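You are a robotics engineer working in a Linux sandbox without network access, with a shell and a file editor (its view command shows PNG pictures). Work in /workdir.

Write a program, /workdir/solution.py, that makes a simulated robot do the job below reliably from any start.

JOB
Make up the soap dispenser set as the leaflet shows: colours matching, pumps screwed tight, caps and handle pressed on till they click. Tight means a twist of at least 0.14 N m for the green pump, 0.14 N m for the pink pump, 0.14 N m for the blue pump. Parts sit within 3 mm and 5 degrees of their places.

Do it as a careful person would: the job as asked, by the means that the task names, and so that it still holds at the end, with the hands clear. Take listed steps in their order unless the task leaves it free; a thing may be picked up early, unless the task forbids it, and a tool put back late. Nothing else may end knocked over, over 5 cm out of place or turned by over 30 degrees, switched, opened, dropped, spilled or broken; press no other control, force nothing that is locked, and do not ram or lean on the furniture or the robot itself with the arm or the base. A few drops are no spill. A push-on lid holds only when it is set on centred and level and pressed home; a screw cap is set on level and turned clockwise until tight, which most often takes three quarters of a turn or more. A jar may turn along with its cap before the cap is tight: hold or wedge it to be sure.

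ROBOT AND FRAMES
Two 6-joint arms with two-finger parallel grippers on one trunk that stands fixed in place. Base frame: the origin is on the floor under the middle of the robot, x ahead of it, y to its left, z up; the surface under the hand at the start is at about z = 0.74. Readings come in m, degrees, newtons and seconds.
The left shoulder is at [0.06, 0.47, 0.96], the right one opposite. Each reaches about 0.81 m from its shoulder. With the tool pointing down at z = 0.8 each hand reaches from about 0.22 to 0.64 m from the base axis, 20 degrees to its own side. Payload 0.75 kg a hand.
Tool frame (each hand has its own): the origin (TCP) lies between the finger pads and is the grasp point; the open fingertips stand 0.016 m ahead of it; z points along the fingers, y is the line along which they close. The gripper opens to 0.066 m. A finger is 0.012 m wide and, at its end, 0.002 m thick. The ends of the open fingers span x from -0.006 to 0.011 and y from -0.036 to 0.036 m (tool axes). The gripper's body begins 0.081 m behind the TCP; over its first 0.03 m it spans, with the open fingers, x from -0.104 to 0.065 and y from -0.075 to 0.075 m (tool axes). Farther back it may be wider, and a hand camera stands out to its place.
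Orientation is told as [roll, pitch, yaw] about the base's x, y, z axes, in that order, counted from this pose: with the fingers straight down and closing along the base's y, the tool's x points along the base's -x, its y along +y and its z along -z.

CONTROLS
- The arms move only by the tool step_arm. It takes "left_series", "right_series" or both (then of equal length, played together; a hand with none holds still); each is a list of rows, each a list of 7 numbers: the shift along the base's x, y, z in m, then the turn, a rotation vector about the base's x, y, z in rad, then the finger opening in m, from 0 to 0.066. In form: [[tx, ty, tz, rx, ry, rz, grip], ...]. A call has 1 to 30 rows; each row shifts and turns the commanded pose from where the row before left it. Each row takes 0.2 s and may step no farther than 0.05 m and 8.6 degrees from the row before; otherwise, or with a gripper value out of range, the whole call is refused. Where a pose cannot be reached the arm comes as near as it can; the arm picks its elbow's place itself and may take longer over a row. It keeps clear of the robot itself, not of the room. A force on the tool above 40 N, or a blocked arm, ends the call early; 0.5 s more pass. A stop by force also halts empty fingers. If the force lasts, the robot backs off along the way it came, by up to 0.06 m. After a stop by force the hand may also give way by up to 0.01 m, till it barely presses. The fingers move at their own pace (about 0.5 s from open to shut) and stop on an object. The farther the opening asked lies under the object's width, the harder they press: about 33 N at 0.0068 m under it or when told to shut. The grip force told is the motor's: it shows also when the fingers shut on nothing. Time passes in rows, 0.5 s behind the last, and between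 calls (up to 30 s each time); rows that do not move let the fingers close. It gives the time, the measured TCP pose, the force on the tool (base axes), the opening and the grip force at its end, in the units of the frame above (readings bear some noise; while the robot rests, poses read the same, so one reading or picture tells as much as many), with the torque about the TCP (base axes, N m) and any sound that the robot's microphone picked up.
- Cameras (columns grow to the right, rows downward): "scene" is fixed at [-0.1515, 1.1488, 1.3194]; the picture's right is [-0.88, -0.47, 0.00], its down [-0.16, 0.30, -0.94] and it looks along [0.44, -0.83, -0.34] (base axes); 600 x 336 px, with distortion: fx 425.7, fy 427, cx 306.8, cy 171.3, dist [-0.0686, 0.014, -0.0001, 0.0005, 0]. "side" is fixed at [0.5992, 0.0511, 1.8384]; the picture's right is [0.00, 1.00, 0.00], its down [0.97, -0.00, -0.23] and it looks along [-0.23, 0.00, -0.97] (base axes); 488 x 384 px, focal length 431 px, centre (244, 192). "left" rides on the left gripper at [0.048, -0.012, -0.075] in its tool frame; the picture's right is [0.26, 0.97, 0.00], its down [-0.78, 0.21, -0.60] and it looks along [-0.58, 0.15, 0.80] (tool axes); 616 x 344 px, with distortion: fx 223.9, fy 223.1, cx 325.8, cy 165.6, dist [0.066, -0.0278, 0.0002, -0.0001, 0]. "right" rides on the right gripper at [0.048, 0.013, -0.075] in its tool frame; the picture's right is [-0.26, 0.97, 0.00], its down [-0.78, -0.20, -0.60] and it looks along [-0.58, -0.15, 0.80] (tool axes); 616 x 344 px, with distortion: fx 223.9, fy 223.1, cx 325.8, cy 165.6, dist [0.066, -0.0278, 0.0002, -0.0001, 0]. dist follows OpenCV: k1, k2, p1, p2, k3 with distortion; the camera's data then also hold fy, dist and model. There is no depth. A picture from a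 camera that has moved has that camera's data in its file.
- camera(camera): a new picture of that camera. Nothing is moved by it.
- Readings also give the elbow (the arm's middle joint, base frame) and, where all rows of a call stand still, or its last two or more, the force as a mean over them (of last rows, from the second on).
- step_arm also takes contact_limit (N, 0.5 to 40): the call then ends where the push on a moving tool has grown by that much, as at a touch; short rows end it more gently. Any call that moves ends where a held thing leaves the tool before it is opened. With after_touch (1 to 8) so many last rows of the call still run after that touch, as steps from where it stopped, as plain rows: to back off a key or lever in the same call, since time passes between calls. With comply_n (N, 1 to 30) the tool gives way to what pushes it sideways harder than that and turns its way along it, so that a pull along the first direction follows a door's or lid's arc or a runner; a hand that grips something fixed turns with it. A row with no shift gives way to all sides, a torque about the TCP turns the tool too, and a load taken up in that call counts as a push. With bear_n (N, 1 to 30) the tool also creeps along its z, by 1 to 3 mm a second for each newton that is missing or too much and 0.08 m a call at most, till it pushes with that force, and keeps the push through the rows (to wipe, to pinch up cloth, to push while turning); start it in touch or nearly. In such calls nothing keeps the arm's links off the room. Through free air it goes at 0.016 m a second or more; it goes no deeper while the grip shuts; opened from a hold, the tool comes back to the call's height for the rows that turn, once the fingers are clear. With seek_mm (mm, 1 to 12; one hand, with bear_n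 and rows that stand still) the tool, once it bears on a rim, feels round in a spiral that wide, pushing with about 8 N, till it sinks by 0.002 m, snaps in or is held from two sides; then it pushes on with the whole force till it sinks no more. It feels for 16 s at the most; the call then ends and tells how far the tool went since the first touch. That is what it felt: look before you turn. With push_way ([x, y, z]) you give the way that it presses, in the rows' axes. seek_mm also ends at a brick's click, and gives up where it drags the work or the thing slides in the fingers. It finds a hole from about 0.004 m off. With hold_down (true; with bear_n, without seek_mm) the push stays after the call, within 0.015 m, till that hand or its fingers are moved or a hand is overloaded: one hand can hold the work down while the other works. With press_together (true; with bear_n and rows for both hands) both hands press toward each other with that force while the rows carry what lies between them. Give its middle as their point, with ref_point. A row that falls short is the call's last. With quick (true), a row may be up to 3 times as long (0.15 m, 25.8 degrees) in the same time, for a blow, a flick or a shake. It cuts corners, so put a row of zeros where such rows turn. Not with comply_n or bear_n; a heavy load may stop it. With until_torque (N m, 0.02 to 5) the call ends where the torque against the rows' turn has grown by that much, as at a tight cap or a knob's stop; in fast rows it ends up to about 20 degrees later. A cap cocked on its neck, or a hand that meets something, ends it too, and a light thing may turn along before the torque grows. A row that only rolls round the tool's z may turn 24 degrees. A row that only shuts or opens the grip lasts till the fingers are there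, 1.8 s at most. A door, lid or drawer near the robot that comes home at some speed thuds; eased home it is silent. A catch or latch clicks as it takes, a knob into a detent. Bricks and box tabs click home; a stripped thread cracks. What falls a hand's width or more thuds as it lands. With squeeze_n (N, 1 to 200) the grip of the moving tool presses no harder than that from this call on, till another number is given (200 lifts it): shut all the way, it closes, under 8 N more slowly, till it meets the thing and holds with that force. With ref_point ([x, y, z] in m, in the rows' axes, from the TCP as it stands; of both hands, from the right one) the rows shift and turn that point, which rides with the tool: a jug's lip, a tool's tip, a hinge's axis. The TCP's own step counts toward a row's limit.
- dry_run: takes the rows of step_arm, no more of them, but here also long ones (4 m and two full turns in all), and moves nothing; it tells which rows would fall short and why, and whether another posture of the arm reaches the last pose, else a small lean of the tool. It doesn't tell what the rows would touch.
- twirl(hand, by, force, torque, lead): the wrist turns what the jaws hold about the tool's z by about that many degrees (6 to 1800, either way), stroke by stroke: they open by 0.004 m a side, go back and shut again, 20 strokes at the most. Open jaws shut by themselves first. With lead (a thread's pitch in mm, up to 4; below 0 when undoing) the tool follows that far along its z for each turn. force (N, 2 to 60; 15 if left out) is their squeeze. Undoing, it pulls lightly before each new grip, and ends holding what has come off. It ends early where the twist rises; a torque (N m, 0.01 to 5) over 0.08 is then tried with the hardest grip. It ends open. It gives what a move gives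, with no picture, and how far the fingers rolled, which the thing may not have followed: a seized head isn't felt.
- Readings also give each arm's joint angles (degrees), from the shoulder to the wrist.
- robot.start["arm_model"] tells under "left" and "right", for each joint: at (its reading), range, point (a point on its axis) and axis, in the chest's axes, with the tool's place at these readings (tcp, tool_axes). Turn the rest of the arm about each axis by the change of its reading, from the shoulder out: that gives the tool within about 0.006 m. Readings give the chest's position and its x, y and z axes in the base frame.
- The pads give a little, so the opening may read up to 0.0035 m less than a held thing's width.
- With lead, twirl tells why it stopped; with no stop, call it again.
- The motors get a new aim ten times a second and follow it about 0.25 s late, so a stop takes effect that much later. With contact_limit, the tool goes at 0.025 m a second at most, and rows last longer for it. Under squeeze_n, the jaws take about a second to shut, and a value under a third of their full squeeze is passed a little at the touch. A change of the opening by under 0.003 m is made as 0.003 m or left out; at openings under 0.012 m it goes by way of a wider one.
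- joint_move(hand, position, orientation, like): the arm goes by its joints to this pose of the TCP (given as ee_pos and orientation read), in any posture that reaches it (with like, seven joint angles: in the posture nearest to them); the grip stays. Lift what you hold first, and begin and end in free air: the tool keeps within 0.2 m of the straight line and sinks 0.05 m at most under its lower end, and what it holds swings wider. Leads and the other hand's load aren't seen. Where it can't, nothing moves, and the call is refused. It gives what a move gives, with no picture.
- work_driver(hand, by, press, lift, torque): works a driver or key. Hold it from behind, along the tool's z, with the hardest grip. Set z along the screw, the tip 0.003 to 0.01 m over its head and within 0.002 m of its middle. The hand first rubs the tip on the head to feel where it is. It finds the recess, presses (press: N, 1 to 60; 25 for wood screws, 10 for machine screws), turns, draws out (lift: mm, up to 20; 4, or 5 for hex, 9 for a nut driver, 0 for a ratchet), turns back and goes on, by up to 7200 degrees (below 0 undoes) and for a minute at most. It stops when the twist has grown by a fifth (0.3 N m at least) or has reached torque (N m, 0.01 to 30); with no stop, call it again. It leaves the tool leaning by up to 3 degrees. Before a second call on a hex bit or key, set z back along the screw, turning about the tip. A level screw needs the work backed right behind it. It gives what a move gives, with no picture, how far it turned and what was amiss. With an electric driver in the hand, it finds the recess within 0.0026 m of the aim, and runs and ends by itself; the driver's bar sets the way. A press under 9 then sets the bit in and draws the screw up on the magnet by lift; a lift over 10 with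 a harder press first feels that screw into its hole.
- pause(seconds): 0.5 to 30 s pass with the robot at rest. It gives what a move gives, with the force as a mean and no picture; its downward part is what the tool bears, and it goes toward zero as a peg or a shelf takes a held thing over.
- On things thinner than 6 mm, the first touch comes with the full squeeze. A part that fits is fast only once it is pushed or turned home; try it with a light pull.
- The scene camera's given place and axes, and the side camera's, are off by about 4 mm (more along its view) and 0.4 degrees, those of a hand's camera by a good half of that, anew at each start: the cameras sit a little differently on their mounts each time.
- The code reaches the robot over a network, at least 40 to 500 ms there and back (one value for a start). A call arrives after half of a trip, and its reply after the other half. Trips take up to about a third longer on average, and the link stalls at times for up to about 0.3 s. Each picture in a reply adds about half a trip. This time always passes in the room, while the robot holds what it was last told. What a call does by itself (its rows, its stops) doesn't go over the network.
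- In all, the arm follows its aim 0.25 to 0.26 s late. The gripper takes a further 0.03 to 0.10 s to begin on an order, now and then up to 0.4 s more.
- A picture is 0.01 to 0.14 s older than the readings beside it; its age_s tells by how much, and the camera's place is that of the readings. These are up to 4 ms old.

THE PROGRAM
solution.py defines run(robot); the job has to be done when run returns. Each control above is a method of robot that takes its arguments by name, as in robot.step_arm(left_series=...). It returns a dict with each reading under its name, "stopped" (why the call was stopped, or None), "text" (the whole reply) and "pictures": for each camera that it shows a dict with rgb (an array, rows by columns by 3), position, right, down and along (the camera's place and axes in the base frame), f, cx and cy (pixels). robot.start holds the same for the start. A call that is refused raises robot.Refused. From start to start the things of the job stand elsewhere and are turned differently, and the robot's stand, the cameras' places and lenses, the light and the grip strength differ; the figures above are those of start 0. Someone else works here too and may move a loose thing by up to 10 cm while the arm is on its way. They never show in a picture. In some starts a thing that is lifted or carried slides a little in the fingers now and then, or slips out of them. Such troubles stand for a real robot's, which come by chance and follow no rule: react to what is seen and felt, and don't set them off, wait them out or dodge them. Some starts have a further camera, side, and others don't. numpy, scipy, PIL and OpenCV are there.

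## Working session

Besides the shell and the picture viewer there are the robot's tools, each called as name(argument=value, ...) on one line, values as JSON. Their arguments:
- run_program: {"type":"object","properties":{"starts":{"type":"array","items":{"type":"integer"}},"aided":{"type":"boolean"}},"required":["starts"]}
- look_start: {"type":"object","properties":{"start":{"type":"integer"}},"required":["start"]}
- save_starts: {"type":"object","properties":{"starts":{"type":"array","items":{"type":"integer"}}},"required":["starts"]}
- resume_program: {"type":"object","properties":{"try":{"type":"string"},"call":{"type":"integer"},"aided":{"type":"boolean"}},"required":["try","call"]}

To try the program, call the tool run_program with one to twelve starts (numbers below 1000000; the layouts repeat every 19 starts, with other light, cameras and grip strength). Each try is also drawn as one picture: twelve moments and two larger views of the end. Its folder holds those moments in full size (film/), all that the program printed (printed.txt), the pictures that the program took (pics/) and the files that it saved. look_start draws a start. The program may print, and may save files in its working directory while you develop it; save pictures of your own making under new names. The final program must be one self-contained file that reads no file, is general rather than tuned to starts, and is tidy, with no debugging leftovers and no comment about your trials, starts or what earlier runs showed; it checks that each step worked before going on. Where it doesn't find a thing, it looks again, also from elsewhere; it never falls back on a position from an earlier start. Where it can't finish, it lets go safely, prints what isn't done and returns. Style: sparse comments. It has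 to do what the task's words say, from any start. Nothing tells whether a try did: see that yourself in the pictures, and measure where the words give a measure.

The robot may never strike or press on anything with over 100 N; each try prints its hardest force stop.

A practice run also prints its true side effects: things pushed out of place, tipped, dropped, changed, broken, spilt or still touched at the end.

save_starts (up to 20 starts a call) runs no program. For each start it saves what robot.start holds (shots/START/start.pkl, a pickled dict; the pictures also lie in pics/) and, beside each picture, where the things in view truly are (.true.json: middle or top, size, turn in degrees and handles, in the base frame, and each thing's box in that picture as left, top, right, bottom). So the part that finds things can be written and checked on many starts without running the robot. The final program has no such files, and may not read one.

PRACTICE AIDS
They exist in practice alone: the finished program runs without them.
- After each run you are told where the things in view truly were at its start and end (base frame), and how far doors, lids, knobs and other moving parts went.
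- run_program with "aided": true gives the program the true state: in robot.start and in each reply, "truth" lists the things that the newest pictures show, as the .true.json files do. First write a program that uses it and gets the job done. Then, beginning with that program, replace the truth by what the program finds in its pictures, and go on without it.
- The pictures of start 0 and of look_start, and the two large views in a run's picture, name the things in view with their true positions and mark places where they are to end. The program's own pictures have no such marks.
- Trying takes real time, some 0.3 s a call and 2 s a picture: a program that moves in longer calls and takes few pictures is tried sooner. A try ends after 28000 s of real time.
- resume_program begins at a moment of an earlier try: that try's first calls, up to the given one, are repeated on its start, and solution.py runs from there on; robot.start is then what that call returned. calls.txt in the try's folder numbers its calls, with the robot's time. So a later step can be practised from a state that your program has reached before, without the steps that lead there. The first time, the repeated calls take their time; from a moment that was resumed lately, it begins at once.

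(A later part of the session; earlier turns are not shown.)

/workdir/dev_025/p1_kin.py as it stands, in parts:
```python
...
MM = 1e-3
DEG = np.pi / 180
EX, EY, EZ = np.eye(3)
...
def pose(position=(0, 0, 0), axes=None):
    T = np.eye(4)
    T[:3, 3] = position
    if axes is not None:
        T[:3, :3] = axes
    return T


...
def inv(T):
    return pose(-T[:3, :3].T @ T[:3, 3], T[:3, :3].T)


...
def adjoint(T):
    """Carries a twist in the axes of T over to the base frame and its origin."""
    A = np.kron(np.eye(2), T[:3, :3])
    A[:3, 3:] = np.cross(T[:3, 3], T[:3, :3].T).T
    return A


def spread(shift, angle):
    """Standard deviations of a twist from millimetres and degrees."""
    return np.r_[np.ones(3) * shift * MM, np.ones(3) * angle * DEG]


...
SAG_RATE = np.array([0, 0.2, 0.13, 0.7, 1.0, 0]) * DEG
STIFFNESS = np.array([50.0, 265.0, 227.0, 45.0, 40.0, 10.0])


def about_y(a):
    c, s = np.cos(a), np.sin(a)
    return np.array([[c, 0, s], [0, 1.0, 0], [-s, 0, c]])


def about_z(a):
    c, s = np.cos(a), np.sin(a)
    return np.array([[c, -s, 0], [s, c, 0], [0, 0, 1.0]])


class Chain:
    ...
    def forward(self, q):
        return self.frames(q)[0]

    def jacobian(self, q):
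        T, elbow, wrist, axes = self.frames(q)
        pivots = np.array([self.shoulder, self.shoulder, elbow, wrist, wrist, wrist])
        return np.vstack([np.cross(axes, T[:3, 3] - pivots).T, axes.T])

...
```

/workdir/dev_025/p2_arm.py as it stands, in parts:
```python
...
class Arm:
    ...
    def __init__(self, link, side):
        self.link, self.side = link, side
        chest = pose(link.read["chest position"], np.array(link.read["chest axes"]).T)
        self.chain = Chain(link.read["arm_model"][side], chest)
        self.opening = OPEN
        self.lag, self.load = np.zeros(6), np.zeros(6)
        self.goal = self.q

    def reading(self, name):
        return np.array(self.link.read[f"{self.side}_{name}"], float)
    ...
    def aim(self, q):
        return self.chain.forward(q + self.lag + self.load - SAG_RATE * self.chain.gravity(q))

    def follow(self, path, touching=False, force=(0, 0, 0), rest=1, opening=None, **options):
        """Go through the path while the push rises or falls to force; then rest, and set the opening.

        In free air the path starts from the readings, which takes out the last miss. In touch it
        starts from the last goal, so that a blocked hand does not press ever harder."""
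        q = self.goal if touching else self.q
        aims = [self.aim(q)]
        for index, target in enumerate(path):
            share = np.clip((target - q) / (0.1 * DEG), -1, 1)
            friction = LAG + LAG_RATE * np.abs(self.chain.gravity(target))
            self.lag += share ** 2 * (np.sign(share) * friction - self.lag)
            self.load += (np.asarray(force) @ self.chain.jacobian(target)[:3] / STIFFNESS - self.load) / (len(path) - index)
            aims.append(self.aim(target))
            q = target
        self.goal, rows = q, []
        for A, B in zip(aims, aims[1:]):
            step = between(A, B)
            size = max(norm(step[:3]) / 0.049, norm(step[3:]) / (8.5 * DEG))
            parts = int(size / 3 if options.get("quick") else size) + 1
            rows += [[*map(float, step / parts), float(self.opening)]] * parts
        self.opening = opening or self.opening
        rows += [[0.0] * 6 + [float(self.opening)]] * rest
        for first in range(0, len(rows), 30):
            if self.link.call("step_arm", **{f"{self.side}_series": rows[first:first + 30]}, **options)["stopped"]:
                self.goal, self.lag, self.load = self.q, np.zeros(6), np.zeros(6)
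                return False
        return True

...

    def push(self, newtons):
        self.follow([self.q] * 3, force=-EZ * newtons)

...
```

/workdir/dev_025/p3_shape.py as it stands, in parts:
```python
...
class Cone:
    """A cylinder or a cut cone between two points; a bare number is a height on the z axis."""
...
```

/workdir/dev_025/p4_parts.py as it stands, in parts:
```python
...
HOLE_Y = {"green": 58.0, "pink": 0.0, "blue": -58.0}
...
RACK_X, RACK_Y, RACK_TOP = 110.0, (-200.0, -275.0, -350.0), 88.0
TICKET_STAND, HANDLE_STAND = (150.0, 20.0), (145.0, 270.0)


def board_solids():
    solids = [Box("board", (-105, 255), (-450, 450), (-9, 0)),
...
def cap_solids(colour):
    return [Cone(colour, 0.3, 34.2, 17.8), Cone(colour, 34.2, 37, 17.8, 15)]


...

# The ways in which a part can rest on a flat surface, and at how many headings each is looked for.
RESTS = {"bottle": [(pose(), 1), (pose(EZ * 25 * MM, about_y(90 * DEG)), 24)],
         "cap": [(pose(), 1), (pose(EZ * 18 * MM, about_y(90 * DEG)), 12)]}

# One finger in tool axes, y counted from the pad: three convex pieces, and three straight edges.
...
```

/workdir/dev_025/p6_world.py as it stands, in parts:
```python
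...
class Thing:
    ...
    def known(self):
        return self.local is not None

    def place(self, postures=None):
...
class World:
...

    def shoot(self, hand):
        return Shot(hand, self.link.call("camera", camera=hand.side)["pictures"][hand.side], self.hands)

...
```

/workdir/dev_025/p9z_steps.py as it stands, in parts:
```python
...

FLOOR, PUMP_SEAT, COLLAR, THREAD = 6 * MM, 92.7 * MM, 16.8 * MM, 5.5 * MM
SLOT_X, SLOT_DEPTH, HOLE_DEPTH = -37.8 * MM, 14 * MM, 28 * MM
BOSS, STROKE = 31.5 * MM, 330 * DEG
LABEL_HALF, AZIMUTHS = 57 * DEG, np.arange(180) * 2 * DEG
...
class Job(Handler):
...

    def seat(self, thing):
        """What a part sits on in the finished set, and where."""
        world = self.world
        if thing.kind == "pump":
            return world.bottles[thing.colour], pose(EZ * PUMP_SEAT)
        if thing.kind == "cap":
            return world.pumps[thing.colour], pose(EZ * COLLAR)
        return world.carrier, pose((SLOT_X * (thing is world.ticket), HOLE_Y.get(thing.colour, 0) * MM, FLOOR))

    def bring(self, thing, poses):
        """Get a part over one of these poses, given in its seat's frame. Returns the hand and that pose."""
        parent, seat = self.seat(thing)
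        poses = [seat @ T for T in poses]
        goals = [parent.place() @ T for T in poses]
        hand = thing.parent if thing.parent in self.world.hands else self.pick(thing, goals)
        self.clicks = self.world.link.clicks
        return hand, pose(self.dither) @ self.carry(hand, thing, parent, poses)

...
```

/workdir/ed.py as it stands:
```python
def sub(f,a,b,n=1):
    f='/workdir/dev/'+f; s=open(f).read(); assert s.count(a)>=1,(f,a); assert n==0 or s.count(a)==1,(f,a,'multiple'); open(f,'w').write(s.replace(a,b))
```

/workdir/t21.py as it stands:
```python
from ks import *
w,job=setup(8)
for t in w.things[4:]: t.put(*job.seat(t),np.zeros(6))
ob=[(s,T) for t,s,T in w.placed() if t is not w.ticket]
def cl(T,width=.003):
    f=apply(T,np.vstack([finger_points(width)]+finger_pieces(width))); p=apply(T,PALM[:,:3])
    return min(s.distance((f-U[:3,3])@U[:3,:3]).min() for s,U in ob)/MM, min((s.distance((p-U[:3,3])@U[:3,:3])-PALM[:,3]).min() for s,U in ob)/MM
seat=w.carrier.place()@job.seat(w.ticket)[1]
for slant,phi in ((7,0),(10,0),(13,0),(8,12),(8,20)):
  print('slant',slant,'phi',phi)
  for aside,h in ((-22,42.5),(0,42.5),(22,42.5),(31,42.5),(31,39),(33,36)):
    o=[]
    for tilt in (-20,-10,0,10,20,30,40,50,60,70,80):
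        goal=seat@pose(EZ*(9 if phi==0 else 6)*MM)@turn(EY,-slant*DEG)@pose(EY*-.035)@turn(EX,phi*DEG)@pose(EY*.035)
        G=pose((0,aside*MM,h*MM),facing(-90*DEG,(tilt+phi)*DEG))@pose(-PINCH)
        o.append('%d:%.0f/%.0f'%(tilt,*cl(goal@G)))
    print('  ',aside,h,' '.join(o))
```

```bash
cd /workdir && cat > e1.py <<'E'
from ed import sub
# ---- arm
sub('p2_arm.py','''        self.lag, self.load = np.zeros(6), np.zeros(6)
        self.goal = self.q

''','''        self.lag, self.load, self.moved = np.zeros(6), np.zeros(6), np.ones(6)
        self.goal = self.q

''')
sub('p2_arm.py','''        q = self.goal if touching else self.q
        aims = [self.aim(q)]
''','''        q = self.goal if touching else self.q
        self.lag -= (1 - 0.6 * self.moved) * (q - self.goal)
        aims, self.moved = [self.aim(q)], np.zeros(6)
''')
sub('p2_arm.py','''            self.lag += share ** 2 * (np.sign(share) * friction - self.lag)
''','''            self.lag += share ** 2 * (np.sign(share) * friction - self.lag)
            self.moved += share ** 2 * (1 - self.moved)
''')
sub('p2_arm.py','''    def push(self, newtons):''','''    def rub(self, point, shift, radius):
        """Work a point in tool axes along a star, mostly from the wrist; the star's middle lies shift from the goal."""
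        J = adjoint(pose(-self.chain.forward(self.goal)[:3, :3] @ point)) @ self.chain.jacobian(self.goal)
        middle = self.goal + np.linalg.lstsq(J * spread(1, 0.01)[:, None] / MM, np.r_[shift, 0, 0, 0], rcond=0.02)[0]
        shares = np.square([1, 0.3, 0.5, 2, 2, 0])[:, None] * J[:3].T
        stroke = radius * shares @ np.linalg.inv(J[:3] @ shares + np.diag([1e-3, 1e-3, 0.03])) + DRAG * (J[:3] / STIFFNESS).T
        tips = [self.goal] + [middle + stroke @ about_z(k * 157.5 * DEG)[:, 0] for k in range(9)] + [middle]
        self.follow(np.vstack([np.linspace(a, b, 3)[1:] for a, b in zip(tips, tips[1:])]), True)

    def push(self, newtons):''')
sub('p1_kin.py','''STIFFNESS = np.array([50.0, 265.0, 227.0, 45.0, 40.0, 10.0])
''','''STIFFNESS = np.array([50.0, 265.0, 227.0, 45.0, 40.0, 10.0])
DRAG = 0.7  # newtons that it takes to slide a lightly pressed part
''')
# ---- parts
sub('p4_parts.py','''TICKET_STAND, HANDLE_STAND = (150.0, 20.0), (145.0, 270.0)
''','''TICKET_STAND, HANDLE_STAND = (150.0, 20.0), (145.0, 270.0)
FLOOR, PUMP_SEAT, COLLAR, THREAD = 6 * MM, 92.7 * MM, 16.8 * MM, 5.5 * MM
SLOT_X, SLOT_DEPTH, HOLE_DEPTH = -37.8 * MM, 14 * MM, 28 * MM
''')
sub('p4_parts.py','''# The ways in which a part can rest on a flat surface, and at how many headings each is looked for.
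RESTS = {"bottle": [(pose(), 1), (pose(EZ * 25 * MM, about_y(90 * DEG)), 24)],
         "cap": [(pose(), 1), (pose(EZ * 18 * MM, about_y(90 * DEG)), 12)]}
''','''def resting(height, tilt, headings):
    return pose(EZ * height * MM, about_y(tilt * DEG)), np.array(headings) * DEG


# The ways in which a part can rest on a flat surface, with the headings at which each is looked for.
RESTS = {"bottle": [resting(25, 90, range(0, 360, 15)), resting(0, 0, [0])],
         "cap": [resting(18, 90, range(0, 360, 30)), resting(0, 0, [0]), resting(37, 180, [0])],
         "pump": [resting(20.3, 90, range(0, 360, 15)), resting(19.8, 77, range(0, 360, 15))],
         "handle": [resting(3, 88.2, range(0, 360, 6))],
         "carrier": [resting(0, 0, range(-42, 43, 6))],
         "ticket": []}
''')
sub('p4_parts.py','''    return [Cone(colour, 0.3, 34.2, 17.8), Cone(colour, 34.2, 37, 17.8, 15)]''','''    return [Cone(colour, 0.3, 34.2, 17.8), Cone(colour, 34.2, 37, 17.8, 15), Cone("hole", 0.25, 0.4, 16.2)]''')
# ---- world
sub('p6_world.py','''        return self.local is not None
''','''        return self.local is not None and (not isinstance(self.parent, Thing) or self.parent.known)
''')
sub('p6_world.py','''    def shoot(self, hand):''','''    def seat(self, thing):
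        """What a part sits on in the finished set, and where."""
        if thing.kind == "pump":
            return self.bottles[thing.colour], pose(EZ * PUMP_SEAT)
        if thing.kind == "cap":
            return self.pumps[thing.colour], pose(EZ * COLLAR)
        return self.carrier, pose((SLOT_X * (thing is self.ticket), HOLE_Y.get(thing.colour, 0) * MM, FLOOR))

    def shoot(self, hand):''')
sub('p9z_steps.py','''    def seat(self, thing):
        """What a part sits on in the finished set, and where."""
        world = self.world
        if thing.kind == "pump":
            return world.bottles[thing.colour], pose(EZ * PUMP_SEAT)
        if thing.kind == "cap":
            return world.pumps[thing.colour], pose(EZ * COLLAR)
        return world.carrier, pose((SLOT_X * (thing is world.ticket), HOLE_Y.get(thing.colour, 0) * MM, FLOOR))

''','')
sub('p9z_steps.py','self.seat(','self.world.seat(',0)
sub('p9z_steps.py','''FLOOR, PUMP_SEAT, COLLAR, THREAD = 6 * MM, 92.7 * MM, 16.8 * MM, 5.5 * MM
SLOT_X, SLOT_DEPTH, HOLE_DEPTH = -37.8 * MM, 14 * MM, 28 * MM
''','')
E
python3 e1.py; sed -i 's/job\.seat(/w.seat(/g' ks.py t20.py t21.py; grep -n "hole" runs/025_start0/log.txt | head -2; ls runs/025_start0/ov | sed -n '50,75p' | tr '\n' ' '
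```

```text
0309r.jpg 0320l.jpg 0321r.jpg 0335l.jpg 0336r.jpg 0347l.jpg 0382l.jpg 0384l.jpg 0395l.jpg 0408l.jpg 0410l.jpg 0421l.jpg 0423l.jpg 0425l.jpg 0437l.jpg 0439l.jpg 0443r.jpg 0460l.jpg 0461r.jpg 0478l.jpg 0479r.jpg 0496r.jpg 0498r.jpg 0509l.jpg 0510r.jpg 0520r.jpg 
```

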